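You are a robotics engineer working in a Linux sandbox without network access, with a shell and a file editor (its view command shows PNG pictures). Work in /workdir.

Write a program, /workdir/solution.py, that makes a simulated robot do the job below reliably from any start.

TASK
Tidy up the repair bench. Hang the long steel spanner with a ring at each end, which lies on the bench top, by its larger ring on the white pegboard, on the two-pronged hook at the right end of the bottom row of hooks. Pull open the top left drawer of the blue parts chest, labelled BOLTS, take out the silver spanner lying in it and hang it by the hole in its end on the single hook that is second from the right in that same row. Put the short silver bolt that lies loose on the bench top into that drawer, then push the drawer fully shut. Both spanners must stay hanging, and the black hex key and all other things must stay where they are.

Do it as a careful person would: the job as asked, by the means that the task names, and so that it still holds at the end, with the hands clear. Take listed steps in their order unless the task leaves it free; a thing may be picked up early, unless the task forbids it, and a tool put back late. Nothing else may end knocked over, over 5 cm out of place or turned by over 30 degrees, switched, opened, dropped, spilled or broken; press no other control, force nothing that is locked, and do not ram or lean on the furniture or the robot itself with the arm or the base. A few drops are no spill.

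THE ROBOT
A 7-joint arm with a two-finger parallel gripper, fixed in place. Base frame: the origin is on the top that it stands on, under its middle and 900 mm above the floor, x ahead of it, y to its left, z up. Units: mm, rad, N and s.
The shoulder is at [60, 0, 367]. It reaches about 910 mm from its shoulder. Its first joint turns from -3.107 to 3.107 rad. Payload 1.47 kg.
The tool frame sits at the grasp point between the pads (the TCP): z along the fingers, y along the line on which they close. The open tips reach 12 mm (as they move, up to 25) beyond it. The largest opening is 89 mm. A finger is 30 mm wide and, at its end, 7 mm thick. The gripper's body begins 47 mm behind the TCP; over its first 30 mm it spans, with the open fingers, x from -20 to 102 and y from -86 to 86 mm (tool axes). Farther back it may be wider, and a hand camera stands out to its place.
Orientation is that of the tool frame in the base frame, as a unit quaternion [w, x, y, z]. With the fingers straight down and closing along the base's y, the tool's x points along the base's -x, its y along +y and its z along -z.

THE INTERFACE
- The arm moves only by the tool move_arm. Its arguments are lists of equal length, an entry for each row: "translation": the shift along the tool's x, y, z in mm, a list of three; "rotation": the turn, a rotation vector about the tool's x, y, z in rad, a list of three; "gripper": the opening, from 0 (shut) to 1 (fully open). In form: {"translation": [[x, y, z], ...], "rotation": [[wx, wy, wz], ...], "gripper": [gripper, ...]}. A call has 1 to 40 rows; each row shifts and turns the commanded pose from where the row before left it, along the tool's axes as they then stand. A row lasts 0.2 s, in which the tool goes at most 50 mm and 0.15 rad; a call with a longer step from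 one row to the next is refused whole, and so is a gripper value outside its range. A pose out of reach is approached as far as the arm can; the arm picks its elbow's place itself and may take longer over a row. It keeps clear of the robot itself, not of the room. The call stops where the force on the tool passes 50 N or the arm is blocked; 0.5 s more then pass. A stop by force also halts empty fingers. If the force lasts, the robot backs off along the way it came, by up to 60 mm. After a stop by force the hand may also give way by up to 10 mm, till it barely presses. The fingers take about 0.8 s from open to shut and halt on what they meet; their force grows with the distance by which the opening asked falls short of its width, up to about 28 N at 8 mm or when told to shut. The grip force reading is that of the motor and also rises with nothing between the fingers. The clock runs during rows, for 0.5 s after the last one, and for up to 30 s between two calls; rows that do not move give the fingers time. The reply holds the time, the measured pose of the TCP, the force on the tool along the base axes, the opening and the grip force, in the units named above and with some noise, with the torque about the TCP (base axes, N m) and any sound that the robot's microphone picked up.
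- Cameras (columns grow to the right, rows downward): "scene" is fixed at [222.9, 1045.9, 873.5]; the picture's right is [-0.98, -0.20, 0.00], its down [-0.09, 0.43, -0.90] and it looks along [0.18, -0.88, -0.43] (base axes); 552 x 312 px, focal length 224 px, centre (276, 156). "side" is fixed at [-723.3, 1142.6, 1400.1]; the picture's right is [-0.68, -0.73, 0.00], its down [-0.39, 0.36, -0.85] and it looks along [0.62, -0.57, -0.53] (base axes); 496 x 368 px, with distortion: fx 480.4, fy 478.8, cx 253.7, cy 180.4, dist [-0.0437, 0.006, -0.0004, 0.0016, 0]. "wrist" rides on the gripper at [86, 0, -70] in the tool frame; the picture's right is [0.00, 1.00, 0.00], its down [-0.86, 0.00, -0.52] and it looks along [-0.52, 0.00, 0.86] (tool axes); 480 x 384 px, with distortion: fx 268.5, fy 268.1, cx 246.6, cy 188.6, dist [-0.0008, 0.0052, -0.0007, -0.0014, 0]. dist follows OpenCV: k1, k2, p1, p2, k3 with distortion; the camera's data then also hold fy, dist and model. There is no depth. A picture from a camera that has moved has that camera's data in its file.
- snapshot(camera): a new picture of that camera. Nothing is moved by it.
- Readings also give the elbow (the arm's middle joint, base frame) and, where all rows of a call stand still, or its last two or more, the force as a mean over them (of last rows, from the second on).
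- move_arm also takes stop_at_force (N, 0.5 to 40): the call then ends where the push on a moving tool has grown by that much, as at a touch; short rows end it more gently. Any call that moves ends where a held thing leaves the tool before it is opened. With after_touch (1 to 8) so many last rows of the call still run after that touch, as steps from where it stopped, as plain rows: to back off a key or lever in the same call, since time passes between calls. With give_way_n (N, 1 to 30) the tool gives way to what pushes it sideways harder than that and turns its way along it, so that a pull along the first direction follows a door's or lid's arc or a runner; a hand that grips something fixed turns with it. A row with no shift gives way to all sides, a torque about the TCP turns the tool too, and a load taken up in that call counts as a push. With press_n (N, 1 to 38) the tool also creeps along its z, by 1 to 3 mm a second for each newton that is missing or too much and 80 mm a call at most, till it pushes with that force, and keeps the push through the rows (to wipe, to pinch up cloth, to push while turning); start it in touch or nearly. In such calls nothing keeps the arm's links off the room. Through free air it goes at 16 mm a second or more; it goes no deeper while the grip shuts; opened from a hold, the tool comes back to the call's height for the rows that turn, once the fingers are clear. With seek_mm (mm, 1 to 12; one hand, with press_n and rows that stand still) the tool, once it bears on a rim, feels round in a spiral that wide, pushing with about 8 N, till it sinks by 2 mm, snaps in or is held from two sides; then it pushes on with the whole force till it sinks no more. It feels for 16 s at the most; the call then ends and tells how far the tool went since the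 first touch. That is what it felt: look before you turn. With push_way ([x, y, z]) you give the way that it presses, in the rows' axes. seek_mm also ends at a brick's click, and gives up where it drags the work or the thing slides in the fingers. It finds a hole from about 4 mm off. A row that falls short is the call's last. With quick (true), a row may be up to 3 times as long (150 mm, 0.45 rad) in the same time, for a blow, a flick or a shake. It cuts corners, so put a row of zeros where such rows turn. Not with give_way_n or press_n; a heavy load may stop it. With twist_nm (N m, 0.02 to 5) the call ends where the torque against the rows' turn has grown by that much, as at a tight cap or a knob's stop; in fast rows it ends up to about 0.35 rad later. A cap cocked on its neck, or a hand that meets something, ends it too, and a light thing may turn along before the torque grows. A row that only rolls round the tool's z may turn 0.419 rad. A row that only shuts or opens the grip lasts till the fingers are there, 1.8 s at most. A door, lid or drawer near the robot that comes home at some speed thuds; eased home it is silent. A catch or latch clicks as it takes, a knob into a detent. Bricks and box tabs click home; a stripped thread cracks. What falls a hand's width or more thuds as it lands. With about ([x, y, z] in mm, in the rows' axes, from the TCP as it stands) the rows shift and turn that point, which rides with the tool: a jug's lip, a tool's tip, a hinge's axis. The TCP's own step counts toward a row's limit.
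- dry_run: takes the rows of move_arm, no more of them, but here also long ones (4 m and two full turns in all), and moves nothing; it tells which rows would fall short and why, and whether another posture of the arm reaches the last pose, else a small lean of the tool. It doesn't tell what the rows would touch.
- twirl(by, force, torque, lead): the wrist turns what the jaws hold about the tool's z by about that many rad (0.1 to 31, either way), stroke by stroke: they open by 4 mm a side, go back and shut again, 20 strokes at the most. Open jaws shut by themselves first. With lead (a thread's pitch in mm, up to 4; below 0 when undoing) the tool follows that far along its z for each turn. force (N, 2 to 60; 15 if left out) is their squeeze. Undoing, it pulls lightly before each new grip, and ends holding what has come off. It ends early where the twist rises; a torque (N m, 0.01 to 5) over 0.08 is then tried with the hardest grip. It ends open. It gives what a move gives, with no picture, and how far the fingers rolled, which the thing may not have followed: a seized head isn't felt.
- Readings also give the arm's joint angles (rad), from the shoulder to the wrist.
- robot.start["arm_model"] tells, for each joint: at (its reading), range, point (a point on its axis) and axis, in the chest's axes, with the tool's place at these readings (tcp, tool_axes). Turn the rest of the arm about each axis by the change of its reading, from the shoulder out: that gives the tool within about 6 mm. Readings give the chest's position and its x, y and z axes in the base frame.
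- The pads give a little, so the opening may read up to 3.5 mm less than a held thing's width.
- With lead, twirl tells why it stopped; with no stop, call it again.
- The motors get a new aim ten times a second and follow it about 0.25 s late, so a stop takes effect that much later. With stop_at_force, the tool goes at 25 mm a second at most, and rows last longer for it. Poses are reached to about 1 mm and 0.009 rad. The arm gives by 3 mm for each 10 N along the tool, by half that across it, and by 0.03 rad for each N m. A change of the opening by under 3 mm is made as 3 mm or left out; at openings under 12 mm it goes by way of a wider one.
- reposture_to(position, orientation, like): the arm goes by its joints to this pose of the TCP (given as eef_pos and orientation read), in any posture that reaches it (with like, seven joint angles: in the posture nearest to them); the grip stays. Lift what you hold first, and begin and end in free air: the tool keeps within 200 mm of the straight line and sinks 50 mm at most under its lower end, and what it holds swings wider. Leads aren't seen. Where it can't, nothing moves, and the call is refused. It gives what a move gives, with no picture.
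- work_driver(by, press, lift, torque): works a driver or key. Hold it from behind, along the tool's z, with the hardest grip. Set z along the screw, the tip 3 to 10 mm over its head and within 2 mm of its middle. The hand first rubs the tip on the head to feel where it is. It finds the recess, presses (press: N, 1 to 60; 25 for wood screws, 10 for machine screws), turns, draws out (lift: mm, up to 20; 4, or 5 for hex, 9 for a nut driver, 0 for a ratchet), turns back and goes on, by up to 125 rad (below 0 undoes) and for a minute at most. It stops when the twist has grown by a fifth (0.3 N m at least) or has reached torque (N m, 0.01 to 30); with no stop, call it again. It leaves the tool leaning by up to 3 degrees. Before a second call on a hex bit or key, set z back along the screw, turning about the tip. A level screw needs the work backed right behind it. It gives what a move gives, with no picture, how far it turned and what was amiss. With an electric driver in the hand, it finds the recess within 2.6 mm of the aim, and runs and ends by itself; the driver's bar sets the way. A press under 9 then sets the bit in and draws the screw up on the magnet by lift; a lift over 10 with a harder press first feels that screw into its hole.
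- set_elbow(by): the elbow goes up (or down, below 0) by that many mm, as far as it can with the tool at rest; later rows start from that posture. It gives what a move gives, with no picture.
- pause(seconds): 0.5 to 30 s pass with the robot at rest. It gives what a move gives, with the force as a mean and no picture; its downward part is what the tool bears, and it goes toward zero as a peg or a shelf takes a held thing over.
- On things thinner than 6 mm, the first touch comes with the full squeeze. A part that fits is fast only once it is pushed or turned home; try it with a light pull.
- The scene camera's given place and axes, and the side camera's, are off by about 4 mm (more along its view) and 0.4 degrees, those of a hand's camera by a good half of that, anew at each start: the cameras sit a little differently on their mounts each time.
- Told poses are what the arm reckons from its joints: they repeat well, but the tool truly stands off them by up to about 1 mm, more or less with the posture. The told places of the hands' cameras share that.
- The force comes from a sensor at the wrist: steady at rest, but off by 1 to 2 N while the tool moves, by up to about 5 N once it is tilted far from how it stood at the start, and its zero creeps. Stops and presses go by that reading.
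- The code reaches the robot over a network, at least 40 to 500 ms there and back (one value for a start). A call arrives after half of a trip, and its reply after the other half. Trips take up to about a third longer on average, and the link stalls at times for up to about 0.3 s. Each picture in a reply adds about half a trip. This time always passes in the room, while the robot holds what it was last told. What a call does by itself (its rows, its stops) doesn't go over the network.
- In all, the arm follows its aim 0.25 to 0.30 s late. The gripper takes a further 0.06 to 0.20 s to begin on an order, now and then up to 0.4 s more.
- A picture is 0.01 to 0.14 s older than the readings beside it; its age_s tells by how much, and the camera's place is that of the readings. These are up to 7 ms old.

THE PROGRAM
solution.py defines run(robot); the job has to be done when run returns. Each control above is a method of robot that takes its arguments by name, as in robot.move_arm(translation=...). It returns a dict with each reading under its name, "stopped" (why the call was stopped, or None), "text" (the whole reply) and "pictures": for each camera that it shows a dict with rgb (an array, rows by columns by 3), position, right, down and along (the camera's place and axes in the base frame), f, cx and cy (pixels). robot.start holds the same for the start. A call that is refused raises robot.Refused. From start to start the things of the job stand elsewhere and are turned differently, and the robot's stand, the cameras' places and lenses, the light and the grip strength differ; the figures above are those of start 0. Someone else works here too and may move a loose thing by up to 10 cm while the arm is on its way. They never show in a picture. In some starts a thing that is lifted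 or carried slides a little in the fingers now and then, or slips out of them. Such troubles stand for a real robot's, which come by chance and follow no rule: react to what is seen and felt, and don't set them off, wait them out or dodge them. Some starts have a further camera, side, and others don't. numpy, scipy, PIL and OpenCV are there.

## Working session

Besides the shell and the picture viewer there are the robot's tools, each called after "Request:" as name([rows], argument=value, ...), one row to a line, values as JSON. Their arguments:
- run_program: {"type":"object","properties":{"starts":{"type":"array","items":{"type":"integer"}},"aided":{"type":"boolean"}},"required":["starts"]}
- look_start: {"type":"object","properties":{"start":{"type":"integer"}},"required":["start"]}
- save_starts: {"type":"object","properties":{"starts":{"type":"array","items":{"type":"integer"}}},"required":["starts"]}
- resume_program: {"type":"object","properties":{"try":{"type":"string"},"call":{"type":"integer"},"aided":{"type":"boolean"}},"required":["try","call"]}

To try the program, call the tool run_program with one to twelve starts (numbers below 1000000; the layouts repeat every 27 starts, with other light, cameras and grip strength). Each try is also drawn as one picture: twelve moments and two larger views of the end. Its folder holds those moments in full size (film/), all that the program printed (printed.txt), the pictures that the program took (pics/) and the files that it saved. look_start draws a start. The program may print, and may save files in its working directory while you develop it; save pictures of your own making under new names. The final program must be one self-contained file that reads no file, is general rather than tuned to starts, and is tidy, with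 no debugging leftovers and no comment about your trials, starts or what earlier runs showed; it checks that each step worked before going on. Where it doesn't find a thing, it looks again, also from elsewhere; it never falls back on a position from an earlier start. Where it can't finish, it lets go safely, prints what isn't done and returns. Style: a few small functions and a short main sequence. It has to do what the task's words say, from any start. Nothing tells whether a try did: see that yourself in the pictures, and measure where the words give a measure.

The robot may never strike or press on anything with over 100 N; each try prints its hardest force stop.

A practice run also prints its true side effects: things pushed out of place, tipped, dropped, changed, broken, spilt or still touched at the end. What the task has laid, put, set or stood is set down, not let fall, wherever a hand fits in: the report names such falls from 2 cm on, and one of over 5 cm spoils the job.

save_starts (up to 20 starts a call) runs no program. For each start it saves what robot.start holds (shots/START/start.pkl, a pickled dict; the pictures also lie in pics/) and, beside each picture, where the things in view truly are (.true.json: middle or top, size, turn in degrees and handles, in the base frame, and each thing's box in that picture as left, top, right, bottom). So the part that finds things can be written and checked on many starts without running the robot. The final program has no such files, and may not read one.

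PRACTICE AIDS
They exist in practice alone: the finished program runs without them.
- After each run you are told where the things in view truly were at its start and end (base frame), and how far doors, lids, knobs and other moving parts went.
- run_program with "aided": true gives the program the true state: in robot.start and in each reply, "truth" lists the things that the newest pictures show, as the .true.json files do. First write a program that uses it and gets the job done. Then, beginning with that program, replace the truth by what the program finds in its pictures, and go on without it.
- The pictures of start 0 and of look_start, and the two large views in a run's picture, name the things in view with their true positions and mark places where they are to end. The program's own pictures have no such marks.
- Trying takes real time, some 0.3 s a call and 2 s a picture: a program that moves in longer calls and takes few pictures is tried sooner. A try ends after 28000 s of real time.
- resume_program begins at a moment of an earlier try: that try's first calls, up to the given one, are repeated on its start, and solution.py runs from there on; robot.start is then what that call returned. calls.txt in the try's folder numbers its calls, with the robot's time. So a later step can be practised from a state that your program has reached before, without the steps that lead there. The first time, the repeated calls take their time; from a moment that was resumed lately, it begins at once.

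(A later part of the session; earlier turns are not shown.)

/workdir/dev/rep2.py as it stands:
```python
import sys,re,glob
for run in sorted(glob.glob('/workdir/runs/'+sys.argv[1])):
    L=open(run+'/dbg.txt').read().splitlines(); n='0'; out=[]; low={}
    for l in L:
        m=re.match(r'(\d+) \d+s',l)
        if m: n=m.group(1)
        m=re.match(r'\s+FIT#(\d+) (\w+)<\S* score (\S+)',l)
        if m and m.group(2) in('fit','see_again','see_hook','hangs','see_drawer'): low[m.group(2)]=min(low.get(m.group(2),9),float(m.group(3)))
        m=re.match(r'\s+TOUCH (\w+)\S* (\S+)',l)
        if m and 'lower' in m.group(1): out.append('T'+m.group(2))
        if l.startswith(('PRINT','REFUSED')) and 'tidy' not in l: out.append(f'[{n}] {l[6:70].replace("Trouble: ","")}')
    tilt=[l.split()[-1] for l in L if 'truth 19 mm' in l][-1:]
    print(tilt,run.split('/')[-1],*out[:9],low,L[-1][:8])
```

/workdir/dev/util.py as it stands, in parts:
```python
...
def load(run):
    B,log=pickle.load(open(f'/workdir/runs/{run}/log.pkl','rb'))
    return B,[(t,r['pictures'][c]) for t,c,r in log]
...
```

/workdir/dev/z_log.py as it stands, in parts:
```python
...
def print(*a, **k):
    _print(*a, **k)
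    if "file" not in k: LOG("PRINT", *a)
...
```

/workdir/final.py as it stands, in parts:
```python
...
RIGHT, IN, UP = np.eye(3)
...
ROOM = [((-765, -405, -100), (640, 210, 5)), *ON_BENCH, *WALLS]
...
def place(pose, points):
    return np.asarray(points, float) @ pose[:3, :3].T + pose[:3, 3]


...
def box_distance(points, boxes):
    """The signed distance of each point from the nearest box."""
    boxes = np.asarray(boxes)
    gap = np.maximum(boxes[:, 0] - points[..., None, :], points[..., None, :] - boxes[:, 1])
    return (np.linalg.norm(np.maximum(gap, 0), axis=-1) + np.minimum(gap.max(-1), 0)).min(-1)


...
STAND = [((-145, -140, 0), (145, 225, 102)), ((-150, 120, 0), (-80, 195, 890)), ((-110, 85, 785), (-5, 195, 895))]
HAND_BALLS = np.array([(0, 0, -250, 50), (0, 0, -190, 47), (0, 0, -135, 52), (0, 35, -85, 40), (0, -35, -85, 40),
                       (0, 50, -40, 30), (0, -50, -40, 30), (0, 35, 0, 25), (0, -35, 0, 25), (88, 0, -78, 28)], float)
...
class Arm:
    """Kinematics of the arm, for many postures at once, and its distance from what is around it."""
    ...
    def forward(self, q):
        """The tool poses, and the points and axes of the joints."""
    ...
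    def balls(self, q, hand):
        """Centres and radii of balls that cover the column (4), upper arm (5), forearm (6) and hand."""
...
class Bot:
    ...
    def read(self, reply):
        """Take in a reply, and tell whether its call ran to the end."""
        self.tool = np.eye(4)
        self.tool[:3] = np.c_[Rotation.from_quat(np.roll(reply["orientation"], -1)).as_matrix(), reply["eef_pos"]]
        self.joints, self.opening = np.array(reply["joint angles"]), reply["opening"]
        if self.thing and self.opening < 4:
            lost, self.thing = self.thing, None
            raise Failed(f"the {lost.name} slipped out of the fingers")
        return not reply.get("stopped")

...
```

```bash
cd /workdir && python dev/rep2.py '021_*' && grep -v 'FIT#' runs/021_start112/dbg.txt | cut -c1-190 | sed -n 1,175p
```

```text
[] 021_start108 T-0.6 T-1.1 [138] the bolt does not show where it was {'fit': 0.3, 'see_again': 0.04, 'see_hook': 0.5, 'hangs': 0.58, 'see_drawer': 0.87} cpu 66.4
[] 021_start109 [18] the ring spanner slipped out of the fingers T0.4 [123] a finger landed on something beside the silver spanner T1.5 [202] the bolt was not found {'fit': 0.45, 'see_again': 0.44, 'see_hook': 0.38, 'hangs': 0.51, 'see_drawer': 0.54} cpu 121.
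[] 021_start110 T-0.8 T0.3 {'fit': 0.5, 'see_again': 0.46, 'see_hook': 0.52, 'hangs': 0.6, 'see_drawer': 0.79} cpu 63.5
[] 021_start111 T-1.4 T-0.2 {'fit': 0.33, 'see_again': 0.63, 'see_hook': 0.51, 'hangs': 0.59, 'see_drawer': 0.79} cpu 61.8
[] 021_start112 [16] the ring spanner slipped out of the fingers [53] the ring spanner slipped out of the fingers [98] the ring spanner slipped out of the fingers [133] the ring spanner slipped out of the fingers T-2.9 T-1.5 {'fit': 0.38, 'see_again': 0.52, 'see_hook': 0.44, 'hangs': 0.58, 'see_drawer': 0.78} cpu 143.
[] 021_start113 T-1.0 T-0.5 {'fit': 0.33, 'see_again': 0.61, 'see_hook': 0.56, 'hangs': 0.6, 'see_drawer': 0.82} cpu 61.5
[] 021_start114 T-1.4 T-0.7 {'fit': 0.35, 'see_again': 0.54, 'see_hook': 0.41, 'hangs': 0.55, 'see_drawer': 0.8} cpu 60.8
[] 021_start115 [27] the ring spanner slipped out of the fingers [38] the ring spanner does not show where it was T-0.1 T-0.6 {'fit': 0.33, 'see_again': 0.08, 'see_hook': 0.47, 'hangs': 0.59, 'see_drawer': 0.87} cpu 98.3
[] 021_start116 T-2.2 T-1.6 {'fit': 0.4, 'see_again': 0.61, 'see_hook': 0.49, 'hangs': 0.59, 'see_drawer': 0.81} cpu 61.4
[] 021_start117 T-0.9 T-0.0 {'fit': 0.46, 'see_again': 0.61, 'see_hook': 0.43, 'hangs': 0.58, 'see_drawer': 0.65} cpu 83.7
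1 6s move<go 3 [ 10.2 -60.  589.7] F [-0.1 -0.1  0.1] op 88.9 0.0  
2 10s move<follow 11 [ -88.  -125.4  384.2] F [ 0.2 -0.1  0. ] op 88.9 0.1  
4 15s move<follow 6 [ -88.5 -125.   384.3] F [-0.1  0.1  0.1] op 88.9 0.2  
   CAND ring spanner | [ -37.7 -277.5    3. ] yaw -91.2 1.42 | [ -37.7 -277.     3. ] yaw 167.7 0.54 | [ -36.3 -277.     3. ] yaw 12.3 0.51
6 29s follow<travel R [ -30.8 -181.4  247.9] F [-0.1  0.2  0.3] op 88.9 0.1 [0.9, -1.3, -1.1, 2.6, -1.0, 1.8, -1.5] 
7 32s follow<travel R [ -36.7 -198.3  155.7] F [-0.1  0.2  0.3] op 88.9 0.1 [0.6, -1.4, -1.4, 2.9, -1.4, 1.5, -0.5] 
9 34s grip<straddle 1 [ -36.6 -198.4  155.8] F [0.  0.1 0.3] op 31.9 0.0  
10 39s move<go 9 [ -35.4 -199.9   60. ] F [-0.3  0.3 -0.1] op 31.9 0.1  
12 42s move<touch 3 [ -36.6 -199.    33. ] F [-0.2  0.1  0.2] op 31.9 0.2  
13 45s move<touch 18 [ -36.2 -198.9   25.1] F [-0.3  0.1  0.5] op 31.9 0.0  stopped in row 10: the force on the tool changed by as much as was asked; t
   TOUCH straddle<pick_up 0.5
14 46s move<straddle 2 [ -36.1 -198.8   26.2] F [-0.2  0.2  0. ] op 31.9 0.1  
15 48s grip<close_on 1 [ -36.1 -198.8   26.1] F [-0.1  0.2 -0.1] op 12.1 28.2  
16 50s move<go 15 [ -31.9 -282.8   60.1] F [-0.1  0.3  0.2] op 0.0 21.1  stopped in row 7: the held thing left the tool; the commanded pose is now t
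PRINT Trouble: the ring spanner slipped out of the fingers
17 52s follow<travel R [  -0.4 -237.2  203.5] F [-0.1  0.1 -0.1] op 0.0 21.8 [0.6, -1.4, -1.3, 2.6, -1.1, 1.5, -1.0] 
18 55s move<follow 11 [ -87.5 -174.4  384.6] F [0.1 0.2 0. ] op 0.0 22.2  
19 57s grip<look_at 1 [ -87.4 -174.4  384.4] F [0.1 0.2 0.1] op 88.9 0.0  
   CAND ring spanner | [ -33.7 -323.5    3. ] yaw -91.2 1.30 | [324.8  -6.2   3. ] yaw -7.4 0.49 | [ -32.8 -322.2    3. ] yaw -172.6 0.47
21 70s follow<travel R [ -32.7 -243.8  155.5] F [-0.1  0.3  0.2] op 88.9 0.1 [0.4, -1.5, -1.4, 2.8, -1.4, 1.6, -0.7] 
23 73s grip<straddle 1 [ -32.4 -243.8  155.7] F [-0.1  0.4  0.4] op 32.3 0.1  
24 78s move<go 9 [ -32.9 -242.4   60.6] F [-0.1  0.1 -0.1] op 32.3 0.1  
26 81s move<touch 3 [ -33.1 -241.    32. ] F [-0.1  0.4  0.1] op 32.3 0.1  
27 84s move<touch 17 [ -32.7 -241.    25. ] F [-0.3  0.6  0.4] op 32.3 0.1  stopped in row 10: the force on the tool changed by as much as was asked; t
   TOUCH straddle<pick_up 0.6
28 85s move<straddle 2 [ -33.  -241.    26.1] F [-0.1  0.3 -0.1] op 32.3 0.1  
29 86s grip<close_on 1 [ -33. -241.   26.] F [-0.1  0.2  0. ] op 12.1 28.3  
30 90s move<go 13 [ -30.3 -384.8   32.8] F [-0.2  0.5 -1.2] op 12.1 28.1  
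31 91s move<touch 2 [ -30.3 -384.8   32.4] F [-0.2  0.5 -1.1] op 12.1 27.9  
32 94s move<touch 17 [ -29.6 -384.8   25.9] F [-0.3  0.   0.2] op 12.1 27.7  stopped in row 9: the force on the tool changed by as much as was asked; th
   TOUCH let_down<lay_at_edge -0.3
33 95s grip<release 1 [ -29.6 -384.8   25.8] F [-0.1  0.1 -0.1] op 24.4 0.1  
34 104s move<go 10 [ -30.5 -245.2  127.8] F [-0.6  0.2  0. ] op 24.4 0.1  
35 106s follow<travel R [ -33.5 -248.8  125.7] F [0.1 0.4 0.1] op 24.4 0.0 [0.5, -1.1, -1.5, 2.8, -1.4, 1.2, 0.2] 
36 110s move<follow 11 [ -35.5 -251.6  122.8] F [-0.2  0.1  0.3] op 24.4 0.1  
37 111s follow<travel R [ -33.6 -253.6  122.1] F [-0.2  0.2 -0.1] op 24.4 0.1 [0.7, -0.7, -1.5, 2.8, -1.3, 1.1, 1.9] 
38 113s follow<travel R [ -30.  -254.8  121.6] F [-0.1  0.6  0.1] op 24.4 0.1 [0.7, -0.4, -1.4, 2.8, -1.2, 0.9, 2.7] 
39 116s move<go 8 [ -30.2 -395.1   60.5] F [-0.1  0.1 -0.2] op 24.4 0.0  
41 119s move<take_deeply 3 [ -30.5 -408.4   41.6] F [-0.1  0.2  0.3] op 24.4 0.1  
42 122s move<take_deeply 13 [ -30.  -421.9    9.8] F [-0.1  0.3 -0.1] op 24.4 0.1  
43 123s grip<close_on 1 [ -30.  -421.9    9.8] F [0.  0.3 0.1] op 12.1 27.9  
44 126s move<go 11 [ -29.7 -254.6  122.3] F [-0.1  0.  -1.2] op 12.1 27.6  
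45 131s follow<travel R [   7.3 -225.2  158.2] F [-0.1 -0.1 -1.1] op 12.1 27.2 [0.5, -0.4, -1.2, 2.7, -0.8, 0.8, 1.9] 
46 133s follow<travel R [  45.1 -193.3  208.2] F [ 0.1  0.4 -1. ] op 12.1 28.4 [0.4, -0.4, -1.0, 2.6, -0.6, 0.9, 1.1] 
47 134s follow<travel R [  79.2 -159.6  276.8] F [-0.4  0.9 -1.3] op 12.1 28.0 [0.3, -0.5, -0.9, 2.5, -0.3, 0.9, 0.3] 
48 136s follow<travel R [ 105.7 -131.   363.1] F [ 0.   0.6 -1. ] op 12.1 27.6 [0.3, -0.6, -0.8, 2.4, -0.1, 0.9, -0.4] 
49 138s follow<travel R [ 72.6 -87.5 410. ] F [-0.2  0.2 -1.3] op 12.1 28.0 [0.2, -0.6, -0.8, 2.4, 0.2, 1.0, -0.9] 
50 139s follow<travel R [ 36.5 -48.6 469.6] F [-0.1 -0.1 -1. ] op 12.1 27.6 [0.2, -0.7, -0.7, 2.4, 0.4, 1.1, -1.4] 
51 143s move<go 15 [ 98.1  40.4 713.5] F [-0.2 -0.1 -1.6] op 12.1 27.8  
   HOLD ring in tool [33.6 -0.6 23.2] pitch 25.3
53 146s move<go 8 [ -5.8  42.  714.7] F [-0.3 -0.1 -1.4] op 0.0 20.1  stopped in row 7: the held thing left the tool; the commanded pose is now t
PRINT Trouble: the ring spanner slipped out of the fingers
54 151s move<follow 11 [-29.2   1.1 587.1] F [-0.2  0.1  0. ] op 0.0 22.1  
55 153s follow<travel R [ -88.1 -174.9  384. ] F [-0.3  0.6  0.1] op 0.0 22.0 [0.2, -1.0, -0.7, 2.5, -0.2, 1.6, -1.7] 
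56 155s grip<look_at 1 [ -87.9 -175.1  384.5] F [0.2 0.5 0.1] op 88.9 0.0   heard: thud, thud
   CAND ring spanner | [-174.4 -356.2    3. ] yaw -111.0 1.16 | [165.2  12.2   3. ] yaw 172.6 0.48 | [-172.4 -358.     3. ] yaw -133.2 0.48
58 164s follow<travel R [ -43.  -170.8  279. ] F [0.1 0.2 0.2] op 88.9 0.1 [0.1, -0.4, -0.7, 2.5, -0.1, 1.4, -1.7] 
59 166s follow<travel R [ -49.1 -246.2  134.9] F [0.1 0.3 0.1] op 88.9 0.1 [-0.1, 0.2, -0.7, 2.5, 0.1, 1.1, -1.7] 
61 169s grip<straddle 1 [ -48.8 -245.8  135.2] F [0.4 0.2 0.2] op 0.0 22.2  
62 174s move<go 9 [-105.5 -246.3   57.6] F [0.3 0.3 0.3] op 0.0 22.5  
63 176s move<touch 3 [-121.7 -246.    35.4] F [0.4 0.2 0.3] op 0.0 22.6  
64 179s move<touch 18 [-125.  -246.1   27.6] F [0.1 0.4 0.4] op 0.0 22.3  stopped in row 11: the force on the tool changed by as much as was asked; t
   TOUCH straddle<pick_up 1.0
65 180s move<straddle 2 [-125.2 -246.2   28.8] F [0.1 0.4 0.2] op 0.0 22.6  
66 186s move<pick_up 26 [ -52.8 -245.8   27.6] F [ 0.7  0.7 10.7] op 0.0 22.3  
67 192s move<go 7 [  19.4 -245.   131.5] F [ 0.3  0.3 -0.1] op 0.0 22.5  
68 196s move<follow 11 [  -6.1 -161.3  275.1] F [0.4 0.3 0. ] op 0.0 22.8  
69 197s follow<travel R [ -78.  -150.1  384.4] F [0.  0.6 0. ] op 0.0 22.7 [0.1, -0.7, -0.5, 2.4, -0.1, 1.7, -2.6] 
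70 199s grip<look_at 1 [ -78.2 -150.1  384.2] F [0.4 0.2 0. ] op 88.9 0.2  
   CAND ring spanner | [-107.6 -352.9    3. ] yaw -113.4 1.27 | [-109.6 -352.     3. ] yaw -46.8 0.57 | [-109.6 -352.     3. ] yaw 157.8 0.49
72 212s follow<travel R [ -61.8 -214.1  337.2] F [0.  0.3 0.2] op 88.9 0.2 [0.2, -0.8, -0.7, 2.5, -0.4, 1.6, -2.0] 
73 213s follow<travel R [ -51.3 -251.4  279.4] F [0.4 0.6 0.2] op 88.9 0.1 [0.3, -0.9, -0.9, 2.6, -0.7, 1.6, -1.4] 
74 215s follow<travel R [ -47.1 -256.1  215.3] F [0.4 0.5 0.1] op 88.9 0.1 [0.5, -1.0, -1.1, 2.7, -1.0, 1.5, -0.7] 
75 217s follow<travel R [ -53.7 -227.4  155.3] F [-0.1  0.2  0. ] op 88.9 0.2 [0.6, -1.1, -1.3, 2.8, -1.2, 1.4, -0.1] 
77 220s grip<straddle 1 [ -53.6 -227.2  155. ] F [ 0.2  0.2 -0.1] op 31.7 0.1  
78 224s move<go 8 [ -63.7 -248.    62.8] F [0.1 0.6 0.1] op 31.7 0.1  
80 227s move<touch 3 [ -65.  -251.8   34.5] F [0.1 0.4 0.1] op 31.7 0.0  
81 230s move<touch 17 [ -66.2 -253.7   27.5] F [-0.3  0.6  0.6] op 31.7 0.3  stopped in row 10: the force on the tool changed by as much as was asked; t
   TOUCH straddle<pick_up 0.6
82 232s move<straddle 2 [ -66.2 -253.7   28.6] F [0.  0.4 0.4] op 31.7 0.0  
83 233s grip<close_on 1 [ -66.  -253.7   28.6] F [0.2 0.6 0.6] op 12.1 28.2  
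84 237s move<go 16 [ -15.7 -355.5   34.8] F [ 0.2  0.6 -1.2] op 12.1 28.3  
85 238s move<touch 2 [ -15.  -354.4   35.4] F [ 0.1  0.4 -1.2] op 12.1 27.8  
86 241s move<touch 18 [ -14.7 -355.4   28.1] F [ 0.3 -0.   0. ] op 12.1 27.9  stopped in row 10: the force on the tool changed by as much as was asked; t
   TOUCH let_down<lay_at_edge 0.0
87 242s grip<release 1 [ -14.8 -355.2   28. ] F [0.1 0.4 0. ] op 24.4 0.1  
88 251s move<go 10 [ -14.7 -207.7  129.1] F [0.1 0.4 0.1] op 24.4 0.1  
89 253s follow<travel R [ -15.1 -218.5  129.4] F [-0.2  0.5 -0.4] op 24.4 0.0 [0.8, -0.8, -1.5, 2.8, -1.3, 1.2, 0.4] 
90 255s follow<travel R [ -16.  -229.1  128.4] F [ 0.   0.7 -0.1] op 24.4 0.1 [0.8, -0.6, -1.5, 2.8, -1.2, 1.0, 1.1] 
91 257s follow<travel R [ -16.  -241.1  125.4] F [ 0.1  0.4 -0.2] op 24.4 0.1 [0.7, -0.4, -1.4, 2.8, -1.2, 0.9, 1.9] 
92 260s move<follow 11 [ -15.2 -255.6  120.9] F [0.  0.4 0. ] op 24.4 0.1  
93 262s move<go 8 [ -15.2 -394.4   61. ] F [ 0.1  0.6 -0.2] op 24.4 0.1  
95 266s move<take_deeply 3 [ -14.7 -406.8   41.9] F [ 0.   0.4 -0.1] op 24.4 0.1  
96 269s move<take_deeply 13 [ -15.1 -421.7    8.6] F [0.2 0.6 0. ] op 24.4 0.1  
97 270s grip<close_on 1 [ -15.1 -421.8    8.7] F [0.3 0.3 0. ] op 12.1 27.7  
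98 273s move<go 11 [ -14.8 -254.2  121.5] F [ 0.   0.6 -0.2] op 0.0 20.4  stopped in row 11: the held thing left the tool; the commanded pose is now  heard: thud
PRINT Trouble: the ring spanner slipped out of the fingers
99 274s move<go 2 [ -14.8 -254.3  121.4] F [ 0.   0.4 -0.3] op 0.0 20.2  
100 277s move<follow 6 [ -16.5 -157.8  232.5] F [ 0.1  0.4 -0.4] op 0.0 20.7  
101 279s follow<travel R [-112.5 -115.2  384.7] F [ 0.1 -0.  -0.3] op 0.0 20.3 [0.6, -0.8, -0.4, 2.5, -0.4, 1.8, 2.7] 
102 280s grip<look_at 1 [-112.4 -114.7  384.8] F [ 0.4  0.3 -0.3] op 88.9 0.2  
   CAND ring spanner | [ -14.3 -363.5    3. ] yaw -88.8 1.36 | [ -14.8 -360.8    3. ] yaw -160.3 0.52 | [ -20.2 -204.     3. ] yaw 61.6 0.52
104 294s move<follow 10 [ -11.  -230.7  282.4] F [-0.1  0.5 -0.2] op 88.9 0.0  
105 295s follow<travel R [ -16.9 -284.4  155.1] F [ 0.1  0.8 -0.1] op 88.9 0.0 [0.3, -1.1, -1.4, 2.8, -1.3, 1.2, 2.2] 
107 298s grip<straddle 1 [ -16.7 -283.5  155.2] F [0.2 0.8 0. ] op 31.7 0.0  
108 303s move<go 8 [ -15.7 -283.5   61. ] F [ 0.3  0.3 -0.2] op 31.7 0.1  
110 306s move<touch 3 [ -15.3 -281.8   32.3] F [0.1 0.4 0. ] op 31.7 0.1  
111 309s move<touch 17 [ -15.8 -282.    25. ] F [0.2 0.6 0.3] op 31.7 0.1  stopped in row 10: the force on the tool changed by as much as was asked; t
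   TOUCH straddle<pick_up 0.6
112 310s move<straddle 2 [ -15.8 -282.    26.3] F [ 0.3  0.6 -0.2] op 31.7 0.1  
113 312s grip<close_on 1 [ -15.9 -281.9   26.2] F [ 0.1  0.5 -0.3] op 12.1 27.8  
114 314s move<go 11 [ -15.3 -385.    32.3] F [ 0.2  0.6 -1.2] op 12.1 27.8  
115 316s move<touch 2 [ -14.2 -384.7   31.9] F [ 0.3  0.4 -1.2] op 12.1 27.8  
116 318s move<touch 17 [ -14.1 -385.    25.6] F [ 0.3 -0.  -0.1] op 12.1 27.3  stopped in row 9: the force on the tool changed by as much as was asked; th
   TOUCH let_down<lay_at_edge -0.0
117 320s grip<release 1 [ -14.1 -385.    25.6] F [0.2 0.3 0.1] op 24.4 0.0  
118 328s move<go 10 [ -15.  -244.9  127.4] F [ 0.2  0.6 -0.3] op 24.4 0.0  
119 331s follow<travel R [ -14.9 -255.2  120.7] F [ 0.2  0.6 -0.1] op 24.4 0.1 [0.8, -0.4, -1.5, 2.8, -1.2, 0.9, 2.7] 
120 333s move<go 8 [ -15.2 -394.6   61.6] F [-0.3  0.5 -0.2] op 24.4 0.1  
122 336s move<take_deeply 3 [ -14.3 -410.4   40.9] F [ 0.2  0.3 -0.1] op 24.4 0.2  
123 340s move<take_deeply 13 [ -14.1 -424.4    9.2] F [0.1 0.2 0. ] op 24.4 0.1  
124 341s grip<close_on 1 [ -14.  -424.4    9.2] F [0.4 0.1 0. ] op 12.1 28.0  
125 344s move<go 11 [ -15.4 -254.2  121.4] F [ 0.1 -0.  -1.2] op 12.1 28.1  
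126 349s follow<travel R [  -0.  -219.2  153.2] F [ 0.3  0.3 -1.3] op 12.1 27.6 [0.6, -0.4, -1.3, 2.7, -0.8, 0.9, 1.8] 
127 351s follow<travel R [  22.2 -179.7  203.7] F [ 0.1  0.2 -1.1] op 12.1 27.5 [0.5, -0.5, -1.1, 2.6, -0.4, 0.9, 0.9] 
128 353s follow<travel R [  47.8 -141.3  279. ] F [ 0.5  0.2 -1.3] op 12.1 27.7 [0.4, -0.6, -1.0, 2.5, -0.1, 1.0, 0.0] 
129 354s follow<travel R [  70.  -111.7  379.6] F [ 0.7  0.3 -1.3] op 12.1 27.7 [0.2, -0.7, -0.9, 2.4, 0.2, 1.0, -0.8] 
130 356s follow<travel R [ 36.5 -48.4 470. ] F [ 0.4 -0.1 -1.1] op 12.1 28.0 [0.1, -0.7, -0.6, 2.4, 0.5, 1.1, -1.5] 
131 360s move<go 15 [ 98.   42.5 712.8] F [-0.1 -0.1 -1.9] op 12.1 27.6  
   HOLD ring in tool [35.6 -0.3 21. ] pitch 21.5
133 363s move<go 8 [-20.1  41.9 714.2] F [ 0.5 -0.1 -1.4] op 0.0 20.4  stopped in row 7: the held thing left the tool; the commanded pose is now t
PRINT Trouble: the ring spanner slipped out of the fingers
134 366s move<follow 6 [ -2.4  -6.8 606.4] F [ 0.3  0.3 -0.4] op 0.0 21.9  
135 369s follow<travel R [-74.5 -52.8 487.7] F [0.5 0.2 0.2] op 0.0 22.2 [0.4, -1.0, -0.8, 2.4, 0.4, 1.4, -1.8] 
136 371s follow<travel R [ -88.2 -174.6  384.9] F [0.4 0.4 0. ] op 0.0 22.0 [0.2, -1.0, -0.7, 2.5, -0.2, 1.6, -1.7] 
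137 373s grip<look_at 1 [ -87.7 -175.1  384.5] F [0.7 0.6 0. ] op 88.9 0.0   heard: thud, thud
   CAND ring spanner | [  3.5 -98.2   3. ] yaw 37.0 1.34 | [167.2  14.2   3. ] yaw 172.6 0.47 | [277.2  10.8   3. ] yaw 4.9 0.46
139 388s follow<travel R [ -68.7 -202.1  320.2] F [0.1 0.4 0. ] op 88.9 0.0 [0.4, -1.1, -0.8, 2.6, -0.5, 1.6, -1.1] 
140 389s follow<travel R [ -55.3 -206.8  257.1] F [0.4 0.5 0.4] op 88.9 0.1 [0.5, -1.3, -1.0, 2.7, -0.8, 1.6, -0.5] 
141 391s follow<travel R [ -51.3 -187.6  200.5] F [0.2 0.2 0.1] op 88.9 0.1 [0.6, -1.3, -1.2, 2.8, -1.0, 1.5, -0.0] 
142 392s follow<travel R [ -60.4 -147.4  155.6] F [0.2 0.2 0.3] op 88.9 0.0 [0.7, -1.4, -1.4, 2.9, -1.3, 1.4, 0.6] 
144 395s grip<straddle 1 [ -60.4 -147.4  155.4] F [0.1 0.4 0.2] op 31.9 0.0  
145 400s move<go 9 [ -62.1 -146.8   60.8] F [0.1 0.4 0.1] op 31.9 0.1  
147 403s move<touch 3 [ -62.5 -145.9   32.5] F [0.3 0.3 0.3] op 31.9 0.0  
148 406s move<touch 17 [ -61.5 -145.7   25.3] F [0.2 0.8 0.6] op 31.9 0.4  stopped in row 10: the force on the tool changed by as much as was asked; t
   TOUCH straddle<pick_up 0.3
149 407s move<straddle 2 [ -61.4 -146.8   26.2] F [0.5 0.5 0.1] op 31.9 0.0  
150 408s grip<close_on 1 [ -62.  -146.5   26.3] F [0.  0.1 0.1] op 12.1 27.9  
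151 416s move<go 33 [  29.8 -385.    32.6] F [ 0.4  0.7 -0.9] op 12.1 27.9  
152 417s move<touch 2 [  29.5 -383.9   32.2] F [ 0.4  0.4 -0.8] op 12.1 27.4  
153 420s move<touch 17 [  30.3 -384.7   26.1] F [ 0.4  0.5 -1.4] op 12.1 27.6  stopped in row 10: the force on the tool changed by as much as was asked; t
   TOUCH let_down<lay_at_edge -0.5
154 421s grip<release 1 [  30.3 -384.8   25.9] F [0.2 0.5 0.1] op 24.4 0.0  
155 430s move<go 10 [  28.7 -245.1  127.9] F [0.1 0.3 0.1] op 24.4 0.0  
156 432s follow<travel R [  29.8 -254.9  122. ] F [0.2 0.6 0.2] op 24.4 0.0 [1.0, -0.6, -1.7, 2.6, -1.3, 1.1, 2.7] 
157 435s move<go 8 [  29.9 -395.6   60. ] F [0.4 0.6 0.4] op 24.4 0.1  
159 438s move<take_deeply 3 [  29.7 -408.6   41.8] F [0.1 0.6 0.1] op 24.4 0.1  
160 441s move<take_deeply 13 [  29.9 -423.7    8.9] F [0.4 0.3 0.3] op 24.4 0.1  
161 443s grip<close_on 1 [  29.8 -423.6    9. ] F [0.2 0.6 0.6] op 12.1 27.9  
162 446s move<go 11 [  28.9 -253.8  121.2] F [ 0.4  0.3 -1.1] op 12.1 28.1  
163 450s follow<travel R [  60.5 -235.   164.3] F [ 0.2  0.6 -0.7] op 12.1 27.9 [1.0, -0.5, -1.6, 2.5, -0.9, 1.1, 1.9] 
164 452s follow<travel R [  92.7 -196.2  220.2] F [ 0.4  0.5 -1.1] op 12.1 27.6 [1.0, -0.5, -1.6, 2.3, -0.6, 1.1, 1.2] 
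165 454s follow<travel R [ 124.6 -146.8  296.6] F [ 0.4 -0.1 -0.7] op 12.1 27.6 [0.9, -0.5, -1.5, 2.1, -0.2, 1.2, 0.4] 
166 456s follow<travel R [153.1 -94.1 397.2] F [ 0.3  0.4 -1.1] op 12.1 27.9 [0.9, -0.5, -1.4, 2.0, 0.1, 1.2, -0.3] 
167 458s follow<travel R [167.6 -68.6 430.8] F [ 0.4  0.6 -0.9] op 12.1 27.8 [0.9, -0.5, -1.4, 1.9, 0.3, 1.2, -0.9] 
168 459s follow<travel R [186.9 -48.4 469.1] F [ 0.3  0.1 -0.8] op 12.1 27.9 [0.9, -0.4, -1.5, 1.9, 0.6, 1.2, -1.6] 
169 463s move<go 15 [ 97.   43.2 714.2] F [-0.1 -0.1 -1.3] op 12.1 27.4  
   HOLD ring in tool [35.1 -0.4 22.6] pitch 24.8
171 467s move<go 8 [-24.7  43.  713.2] F [ 0.   0.1 -1.4] op 12.1 28.5  
   HOLD ring in tool [35.4  0.4 22.4] pitch 26.4
173 472s move<go 14 [ 23.2  66.4 725.4] F [ 0.2  0.2 -1. ] op 12.1 28.0  
   HOLD ring in tool [35.1 -0.3 22.2] pitch 22.0
175 479s move<thread 21 [ 24.1  76.8 698.4] F [ 0.1  0.4 -1. ] op 12.1 27.6  
176 480s move<touch 2 [ 25.1  76.9 699.6] F [ 0.   0.3 -0.9] op 12.1 28.6  
177 482s move<touch 18 [ 24.5  79.4 695.8] F [0.4 0.2 0.2] op 12.1 28.3  stopped in row 8: the force on the tool changed by as much as was asked; th
```

View /workdir/runs/021_start112/film.png

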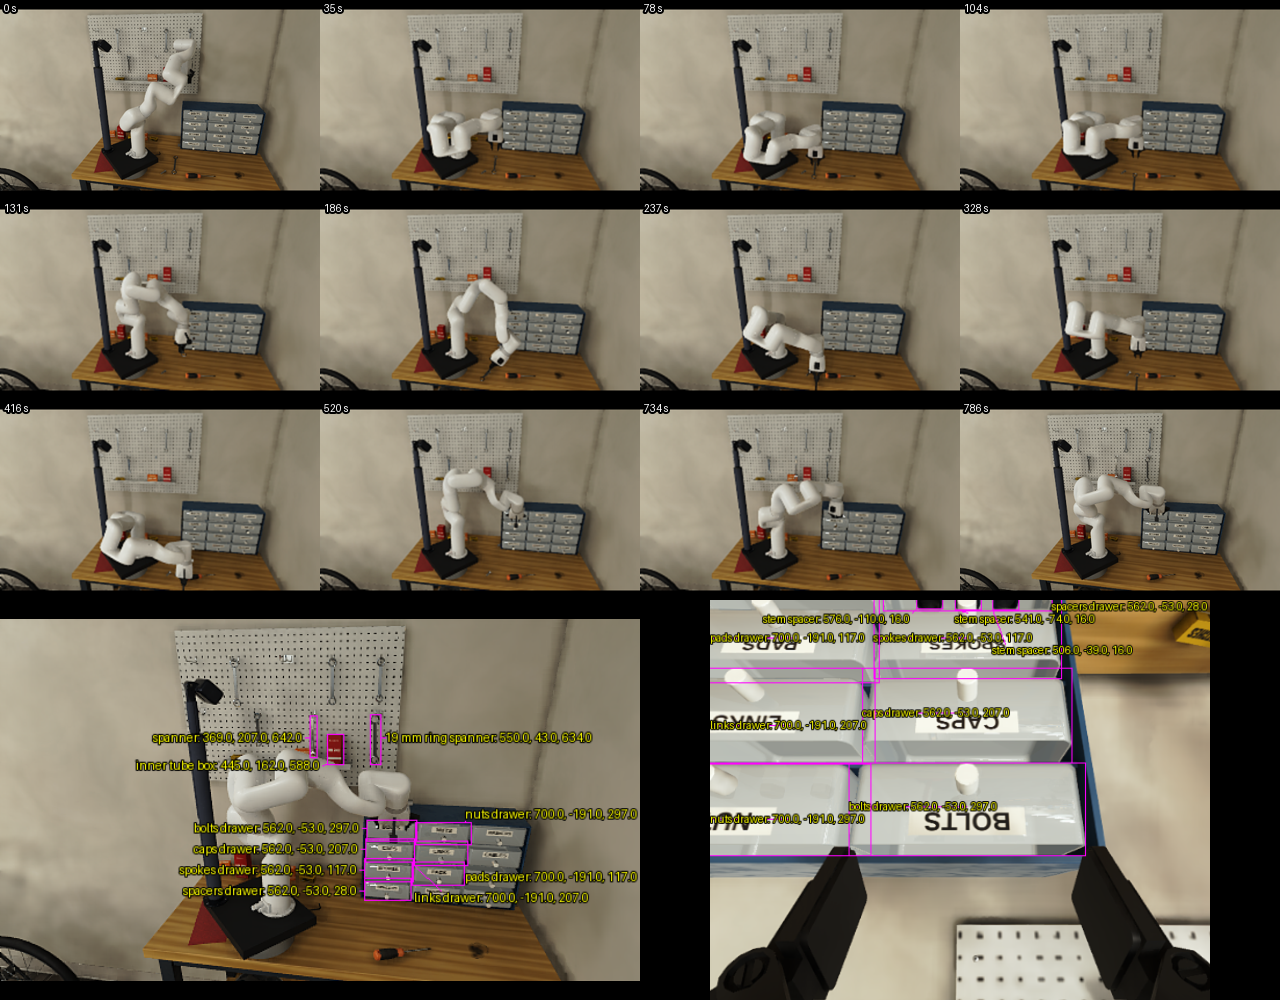

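```bash
cd /workdir && ls runs/021_start112 runs/021_start112/film | head -40; sed -n '50,56p;130,136p' runs/021_start112/calls.txt | cut -c1-200; cat > /tmp/a.py <<'EOF'
import sys,pickle; sys.path.insert(0,'/workdir')
from final import *
np.set_printoptions(precision=2,suppress=True,linewidth=200)
S=pickle.load(open('/workdir/runs/021_start112/log.pkl','rb'))
arm=Arm(S['start'])
for n,name,who,k,r,origin,dr,th,held in S['calls']:
    if n in (16,50,51,53,98,130,131,133,168,169,171):
        q=np.array(r['joint angles']); T=arm.forward(q[None])[0][0]
        c,rad=arm.balls(q[None],HAND_BALLS); body=place(T@held,np.outer(np.linspace(0,-178,10),RIGHT))
        d=np.linalg.norm(c[0][:,None]-body,axis=-1)-rad[:,None]
        print(n,q,'gap to arm',d[:15].min(1).min().round(),d[:15].min(1).argmin(),'stand',box_distance(body,STAND).min().round(),'room',box_distance(place(np.linalg.inv(origin),body),ROOM).min().round(),'ends',place(np.linalg.inv(origin),body[[0,-1]]).round().tolist())
        print('     ',r['text'][:420].replace('\n',' | '))
EOF
python /tmp/a.py
```

```text
runs/021_start112:
calls.txt
dbg.txt
film
film.png
log.pkl
pics
printed.txt
solution.py

runs/021_start112/film:
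00_0s.png
01_35s.png
02_78s.png
03_104s.png
04_131s.png
05_186s.png
06_237s.png
07_328s.png
08_416s.png
09_520s.png
10_734s.png
11_786s.png
50 139.4 s reposture_to
51 143.3 s move_arm
52 143.6 s snapshot
53 146.4 s move_arm
54 150.6 s move_arm
55 152.8 s reposture_to
56 154.6 s move_arm
130 356.2 s reposture_to
131 360.1 s move_arm
132 360.4 s snapshot
133 363.2 s move_arm
134 366.5 s move_arm
135 368.9 s reposture_to
136 370.6 s reposture_to
16 [ 0.39 -1.33 -1.83  2.79 -1.73  1.25 -0.75] gap to arm 222.0 13 stand 105.0 room 33.0 ends [[-33.0, -363.0, 38.0], [-29.0, -185.0, 38.0]]
      time_s: 49.7 | eef_pos: [213.4, -218.6, 60.1] | orientation: [0.001, 0.924, 0.382, 0.001] | contact_force: [0.1, 0.3, 0.2] | torque: [-0.04, -0.01, 0.01] | opening: 0.0 | finger_force: 21.1 | joint angles: [0.387, -1.328, -1.827, 2.794, -1.73, 1.253, -0.75] | elbow: [-187.3, -156.0, 425.1] | joints allow a turn about the tool's z of: [3.84, -2.269] | chest position: [0.0, -0.0, 367.0] | chest axes: [[1.0, 0.0, 0.0], [0.0, 1.0, 0.0], [0.0,
50 [ 0.2  -0.73 -0.69  2.39  0.44  1.06 -1.4 ] gap to arm 170.0 13 stand 362.0 room 105.0 ends [[37.0, -8.0, 482.0], [37.0, -167.0, 402.0]]
      time_s: 139.4 | eef_pos: [425.3, -97.7, 469.6] | orientation: [-0.168, 0.832, 0.353, 0.395] | contact_force: [-0.1, 0.0, -1.0] | torque: [0.06, 0.01, -0.01] | opening: 12.1 | finger_force: 27.6 | joint angles: [0.195, -0.728, -0.691, 2.386, 0.443, 1.065, -1.398] | elbow: [-95.1, -64.9, 613.0] | chest position: [0.0, -0.0, 367.0] | chest axes: [[1.0, 0.0, 0.0], [0.0, 1.0, 0.0], [0.0, 0.0, 1.0]]
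51 [ 0.99 -0.95 -1.    2.12  1.41  0.7  -2.  ] gap to arm 196.0 13 stand 564.0 room 50.0 ends [[98.0, 47.0, 755.0], [97.0, 48.0, 577.0]]
      time_s: 143.3 | eef_pos: [531.4, -76.5, 713.5] | orientation: [-0.332, 0.499, 0.211, 0.772] | contact_force: [-0.2, 0.1, -1.6] | torque: [0.15, 0.01, -0.05] | opening: 12.1 | finger_force: 27.8 | joint angles: [0.988, -0.948, -1.002, 2.119, 1.41, 0.698, -2.0] | elbow: [-25.2, -209.1, 561.2] | joints allow a turn about the tool's z of: [5.061, -1.047] | chest position: [0.0, -0.0, 367.0] | chest axes: [[1.0, 0.0, 0.0], [0.0, 1.0, 0.0], [0.
53 [ 0.82 -1.09 -0.74  2.37  1.55  0.6  -2.07] gap to arm 195.0 13 stand 474.0 room 46.0 ends [[-8.0, 49.0, 755.0], [-8.0, 49.0, 577.0]]
      time_s: 146.4 | eef_pos: [457.8, -3.1, 714.7] | orientation: [-0.341, 0.484, 0.228, 0.773] | contact_force: [-0.3, 0.1, -1.4] | torque: [0.16, 0.01, -0.06] | opening: 0.0 | finger_force: 20.1 | joint angles: [0.817, -1.087, -0.738, 2.372, 1.552, 0.597, -2.068] | elbow: [-79.9, -200.1, 538.0] | joints allow a turn about the tool's z of: [5.061, -2.967] | chest position: [0.0, -0.0, 367.0] | chest axes: [[1.0, 0.0, 0.0], [0.0, 1.0, 0.0], [0
98 [ 0.67 -0.2  -1.35  2.81 -1.04  0.73  2.58] gap to arm 207.0 14 stand 121.0 room 111.0 ends [[-15.0, -294.0, 116.0], [-16.0, -116.0, 116.0]]
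      time_s: 273.2 | eef_pos: [245.5, -209.9, 121.5] | orientation: [-0.192, -0.382, 0.9, -0.082] | contact_force: [0.4, 0.4, -0.2] | torque: [-0.05, 0.04, 0.01] | opening: 0.0 | finger_force: 20.4 | joint angles: [0.667, -0.202, -1.351, 2.805, -1.045, 0.731, 2.583] | elbow: [53.9, -70.0, 656.1] | joints allow a turn about the tool's z of: [0.524, -5.76] | chest position: [0.0, -0.0, 367.0] | chest axes: [[1.0, 0.0, 0.0], [0.0, 1.0, 0.0], [0.0
130 [ 0.13 -0.69 -0.65  2.38  0.5   1.09 -1.45] gap to arm 172.0 13 stand 362.0 room 106.0 ends [[37.0, -9.0, 482.0], [37.0, -168.0, 402.0]]
      time_s: 356.2 | eef_pos: [425.4, -97.6, 470.0] | orientation: [-0.165, 0.83, 0.357, 0.395] | contact_force: [0.2, -0.4, -1.1] | torque: [0.12, 0.06, 0.06] | opening: 12.1 | finger_force: 28.0 | joint angles: [0.126, -0.691, -0.646, 2.381, 0.497, 1.089, -1.452] | elbow: [-89.1, -50.9, 620.2] | chest position: [0.0, -0.0, 367.0] | chest axes: [[1.0, 0.0, 0.0], [0.0, 1.0, 0.0], [0.0, 0.0, 1.0]]
131 [ 0.86 -0.79 -1.    2.11  1.52  0.85 -2.01] gap to arm 196.0 13 stand 565.0 room 50.0 ends [[99.0, 48.0, 755.0], [97.0, 48.0, 577.0]]
      time_s: 360.1 | eef_pos: [532.8, -74.9, 712.8] | orientation: [-0.328, 0.504, 0.214, 0.77] | contact_force: [-0.1, 0.0, -1.9] | torque: [0.17, 0.0, -0.01] | opening: 12.1 | finger_force: 27.6 | joint angles: [0.862, -0.791, -1.002, 2.11, 1.524, 0.855, -2.012] | elbow: [-29.1, -172.0, 593.1] | joints allow a turn about the tool's z of: [5.061, -1.047] | chest position: [0.0, -0.0, 367.0] | chest axes: [[1.0, 0.0, 0.0], [0.0, 1.0, 0.0], [0.
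133 [ 0.61 -1.   -0.62  2.4   1.61  0.69 -1.94] gap to arm 200.0 13 stand 465.0 room 46.0 ends [[-19.0, 48.0, 755.0], [-18.0, 49.0, 577.0]]
      time_s: 363.2 | eef_pos: [447.4, 6.7, 714.2] | orientation: [-0.347, 0.516, 0.214, 0.754] | contact_force: [0.3, -0.4, -1.4] | torque: [0.13, -0.01, 0.06] | opening: 0.0 | finger_force: 20.4 | joint angles: [0.607, -0.997, -0.625, 2.402, 1.606, 0.686, -1.939] | elbow: [-105.0, -153.0, 562.0] | joints allow a turn about the tool's z of: [4.887, -1.047] | chest position: [0.0, -0.0, 367.0] | chest axes: [[1.0, 0.0, 0.0], [0.0, 1.0, 0.0], [0
168 [ 0.94 -0.36 -1.49  1.88  0.56  1.17 -1.57] gap to arm 176.0 13 stand 453.0 room 110.0 ends [[187.0, -9.0, 483.0], [187.0, -168.0, 402.0]]
      time_s: 459.2 | eef_pos: [533.6, -202.0, 469.1] | orientation: [-0.172, 0.83, 0.352, 0.396] | contact_force: [0.3, -0.1, -0.8] | torque: [0.07, 0.07, 0.04] | opening: 12.1 | finger_force: 27.9 | joint angles: [0.942, -0.365, -1.492, 1.876, 0.56, 1.166, -1.574] | elbow: [43.0, -112.1, 642.0] | chest position: [0.0, -0.0, 367.0] | chest axes: [[1.0, 0.0, 0.0], [0.0, 1.0, 0.0], [0.0, 0.0, 1.0]]
169 [ 0.99 -0.94 -1.    2.12  1.43  0.69 -2.02] gap to arm 195.0 13 stand 564.0 room 48.0 ends [[97.0, 49.0, 754.0], [97.0, 50.0, 576.0]]
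      time_s: 463.1 | eef_pos: [532.5, -73.7, 714.2] | orientation: [-0.328, 0.498, 0.211, 0.775] | contact_force: [-0.1, 0.0, -1.3] | torque: [0.13, 0.03, -0.01] | opening: 12.1 | finger_force: 27.4 | joint angles: [0.988, -0.942, -0.998, 2.121, 1.429, 0.693, -2.021] | elbow: [-23.8, -208.0, 561.9] | joints allow a turn about the tool's z of: [5.061, -1.047] | chest position: [0.0, -0.0, 367.0] | chest axes: [[1.0, 0.0, 0.0], [0.0, 1.0, 0.0], 
171 [ 0.77 -1.1  -0.67  2.42  1.59  0.56 -2.04] gap to arm 196.0 13 stand 460.0 room 46.0 ends [[-25.0, 49.0, 754.0], [-23.0, 48.0, 576.0]]
      time_s: 466.6 | eef_pos: [444.9, 10.7, 713.2] | orientation: [-0.347, 0.496, 0.219, 0.766] | contact_force: [0.1, 0.1, -1.4] | torque: [0.11, 0.03, 0.0] | opening: 12.1 | finger_force: 28.5 | joint angles: [0.771, -1.105, -0.67, 2.417, 1.59, 0.56, -2.035] | elbow: [-92.0, -193.0, 535.1] | joints allow a turn about the tool's z of: [5.061, -1.047] | chest position: [0.0, -0.0, 367.0] | chest axes: [[1.0, 0.0, 0.0], [0.0, 1.0, 0.0], [0.0, 0
```

```bash
cd /workdir && for d in runs/01[2-9]_* runs/02*; do [ -f $d/dbg.txt ] && grep -B1 'PRINT.*slipped' $d/dbg.txt | grep -v 'PRINT\|^--' | sed "s|^|$(basename $d) |" | cut -c1-135; done
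```

```text
012_start0 16 50s follow<travel R [ -15.5 -216.2  172.9] F [-0.2  0.5 -0.1] op 0.0 22.8 [1.5, 0.1, -0.7, 2.4, 0.3, 0.8, -1.6] the held 
012_start0 95 262s move<go 14 [104.1 -57.9 349.4] F [-0.6 -0.  -0.1] op 0.0 21.0  stopped in row 6: the held thing left the tool; the c
012_start4 20 51s move<go 10 [ -32.1 -218.8  113.2] F [-0.4  0.  -0.1] op 0.0 19.4  stopped in row 7: the held thing left the tool; the
012_start4 35 87s move<go 10 [ -32.1 -221.2   75.6] F [ 0.1 -0.1 -0.2] op 0.0 20.4  stopped in row 4: the held thing left the tool; the
012_start4 95 233s move<go 14 [123.4 -63.9 339.6] F [ 0.3  0.6 -0.4] op 0.0 18.9  stopped in row 5: the held thing left the tool; the c
013_start1 25 70s follow<travel R [  44.9 -164.4  401.5] F [-0.4 -0.1  0.2] op 0.0 19.3 [1.0, -0.8, -0.7, 2.4, -0.2, 1.3, -0.1] the hel
013_start11 22 66s move<go 14 [151.  -25.6 573.4] F [ 0.2  0.4 -0.4] op 0.0 22.5  stopped in row 6: the held thing left the tool; the c
013_start11 119 314s move<lower_onto_hook 40 [-217.2   71.2  692. ] F [ 0.2  0.7 -1. ] op 0.0 22.4  stopped in row 33: the held thing l
013_start20 20 57s follow<travel R [-113.6  -77.1  471.8] F [ 0.2 -0.3  0.2] op 0.0 22.7 [1.0, -0.1, -1.1, 1.7, -0.5, 1.4, 1.5] the hel
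013_start21 31 90s move<lower_onto_hook 40 [ 23.9  44.6 727.7] F [-0.6  0.1 -0.7] op 0.0 18.3  stopped in row 3: the held thing left th
014_start20 93 223s move<go 11 [ 149.3 -130.4  483.4] F [-0.8 -0.2 -0.4] op 0.0 22.8  stopped in row 10: the held thing left the tool; 
014_start21 20 59s move<go 14 [ -29.6 -381.7   32.5] F [ 0.1 -0.1 -0.1] op 0.0 19.0  stopped in row 14: the held thing left the tool; t
015_start0 26 82s move<go 11 [ -29.2 -373.3   68.7] F [-0.4 -0.8 -0.4] op 0.0 20.2  stopped in row 4: the held thing left the tool; the
015_start0 57 182s follow<travel R [ -39.9 -258.7  149.3] F [ 0.1 -0.2 -0.8] op 0.0 20.0 [1.4, 0.3, -0.6, 2.3, 0.7, 0.8, -1.8] the held
015_start21 162 532s move<go 40 [ -45.2 -292.   170.3] F [ 0.4 -0.6  0.7] op 0.0 19.2  stopped in row 32: the held thing left the tool;
016_start28 36 92s follow<travel R [  60.2 -122.4  417.7] F [ 0.   0.9 -0.4] op 0.0 20.2 [1.0, -0.7, -0.7, 2.4, 0.1, 1.0, 0.1] the held
019_start46 16 52s move<go 15 [ -30.9 -384.8   33.2] F [-0.4  0.  -0.2] op 0.0 22.5  stopped in row 15: the held thing left the tool; t
019_start46 52 153s move<go 15 [ 99.3  42.9 714.7] F [-0.6  0.4 -1.8] op 0.0 20.2  
019_start46 103 303s move<go 11 [ -30.7 -367.1   73.7] F [-0.4 -0.5 -0.1] op 0.0 19.6  stopped in row 5: the held thing left the tool; 
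019_start46 200 557s move<go 19 [107.7 -59.6 375.1] F [-0.4 -0.1 -0.4] op 0.0 23.0  stopped in row 7: the held thing left the tool; the
019_start49 30 85s move<go 11 [ -30.3 -386.6   35.7] F [-0.3  0.1  0.2] op 0.0 22.6  stopped in row 11: the held thing left the tool; t
019_start49 172 447s follow<travel R [  34.9 -273.   289.4] F [-0.4 -0.5  0.3] op 0.0 23.6 [-2.4, -0.4, 0.7, 2.4, 0.2, 1.0, -0.2] the h
019_start50 29 78s move<go 11 [ -30.  -351.8   80.1] F [-0.1 -0.1  0.3] op 0.0 20.2  stopped in row 6: the held thing left the tool; th
019_start50 144 364s move<go 11 [-14.4   1.2 430.3] F [ 0.8  0.7 -0.2] op 0.0 19.5  stopped in row 5: the held thing left the tool; the
019_start53 16 52s move<go 14 [ -30.1 -300.4   60.2] F [-0.4  0.  -0.1] op 0.0 22.6  stopped in row 7: the held thing left the tool; th
019_start53 135 388s move<go 7 [-108.4 -173.9  156.3] F [-0.4  0.8  0. ] op 0.0 21.0  stopped in row 7: the held thing left the tool; t
019_start53 157 448s move<follow 11 [ 108.2 -140.3  430.7] F [-0.2  0.9  0.1] op 0.0 23.1  stopped in row 6: the held thing left the to
019_start54 38 111s move<go 11 [ -29.5 -290.8  105.2] F [-0.  -0.3  0.4] op 0.0 18.1  stopped in row 9: the held thing left the tool; t
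019_start54 71 200s follow<travel R [ -89.9 -136.5  323.7] F [-0.7  0.3  0.3] op 0.0 17.5 [1.8, 0.2, -0.9, 2.0, -0.3, 1.2, 0.6] the hel
019_start54 88 255s move<go 36 [ -46.4 -149.3   60.7] F [-0.2  0.1  0.9] op 0.0 20.0  stopped in row 4: the held thing left the tool; t
019_start54 113 352s move<go 36 [ -38.  -254.1   60.4] F [-0.1 -0.1  0.7] op 0.0 20.7  stopped in row 8: the held thing left the tool; 
019_start54 141 419s move<go 11 [ -29.3 -383.1   66.8] F [-0.5 -0.1  0.7] op 0.0 18.0  stopped in row 4: the held thing left the tool; 
019_start54 255 700s move<go 11 [-14.3   0.8 431.3] F [-0.6  0.3  0.2] op 0.0 20.0  stopped in row 5: the held thing left the tool; the
020_start49 34 93s follow<travel R [ 142.6 -153.4  293.4] F [-0.3  0.   0.1] op 0.0 20.4 [0.3, -0.2, -1.8, 2.1, -0.1, 0.9, 0.1] the hel
020_start49 51 134s move<go 33 [  91.3 -188.8   61. ] F [-0.2 -0.2  0. ] op 0.0 21.3  stopped in row 4: the held thing left the tool; t
020_start49 66 174s move<go 32 [   4.5 -266.5   60.3] F [ 0.2 -0.   0.5] op 0.0 22.4  stopped in row 9: the held thing left the tool; t
020_start50 31 84s follow<travel R [ -66.2 -200.7  243.8] F [0.1 0.1 0.2] op 0.0 20.7 [1.7, 0.2, -0.9, 2.1, 0.1, 1.1, -0.3] the held th
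020_start50 60 160s move<follow 6 [ -44.6 -254.4  173.9] F [0.4 0.1 0.3] op 0.0 22.9  stopped in row 1: the held thing left the tool; t
020_start53 81 245s move<go 10 [-92.8 -75.  486.5] F [-0.4  0.8  0. ] op 0.0 21.2  
020_start53 99 295s move<go 12 [120.3  24.3 397.2] F [-0.4  0.6  0. ] op 0.0 20.6  stopped in row 5: the held thing left the tool; the 
020_start53 162 482s follow<travel R [-100.7 -292.6  174.5] F [-0.1  1.1  0.3] op 0.0 22.7 [0.2, -1.0, -1.1, 2.9, -1.0, 1.5, 0.3] the h
020_start54 102 252s move<go 20 [101.3 -56.9 342.3] F [ 0.4 -0.2  0.3] op 0.0 19.9  stopped in row 5: the held thing left the tool; the
020_start55 18 48s move<go 14 [ -33.  -241.9   61.2] F [ 0.2 -0.3 -0.1] op 0.0 23.4  stopped in row 4: the held thing left the tool; th
020_start60 111 297s move<go 19 [125.8 -63.3 365.1] F [ 0.3 -0.3  0.1] op 0.0 20.8  stopped in row 6: the held thing left the tool; the
021_start109 18 50s move<go 15 [ -61.1 -325.4   32.6] F [-0.   0.1 -0.3] op 0.0 20.0  stopped in row 12: the held thing left the tool; 
021_start112 16 50s move<go 15 [ -31.9 -282.8   60.1] F [-0.1  0.3  0.2] op 0.0 21.1  stopped in row 7: the held thing left the tool; t
021_start112 53 146s move<go 8 [ -5.8  42.  714.7] F [-0.3 -0.1 -1.4] op 0.0 20.1  stopped in row 7: the held thing left the tool; the 
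021_start112 98 273s move<go 11 [ -14.8 -254.2  121.5] F [ 0.   0.6 -0.2] op 0.0 20.4  stopped in row 11: the held thing left the tool;
021_start112 133 363s move<go 8 [-20.1  41.9 714.2] F [ 0.5 -0.1 -1.4] op 0.0 20.4  stopped in row 7: the held thing left the tool; the
021_start115 27 78s move<go 11 [ -29.3 -332.8   87.6] F [-0.6 -1.  -1.1] op 0.0 20.2  stopped in row 7: the held thing left the tool; t
```

```bash
cd /workdir && printf 'def run(robot):\n    robot.pause(seconds=2)\n' > solution.py
```

```text
(no output)
```

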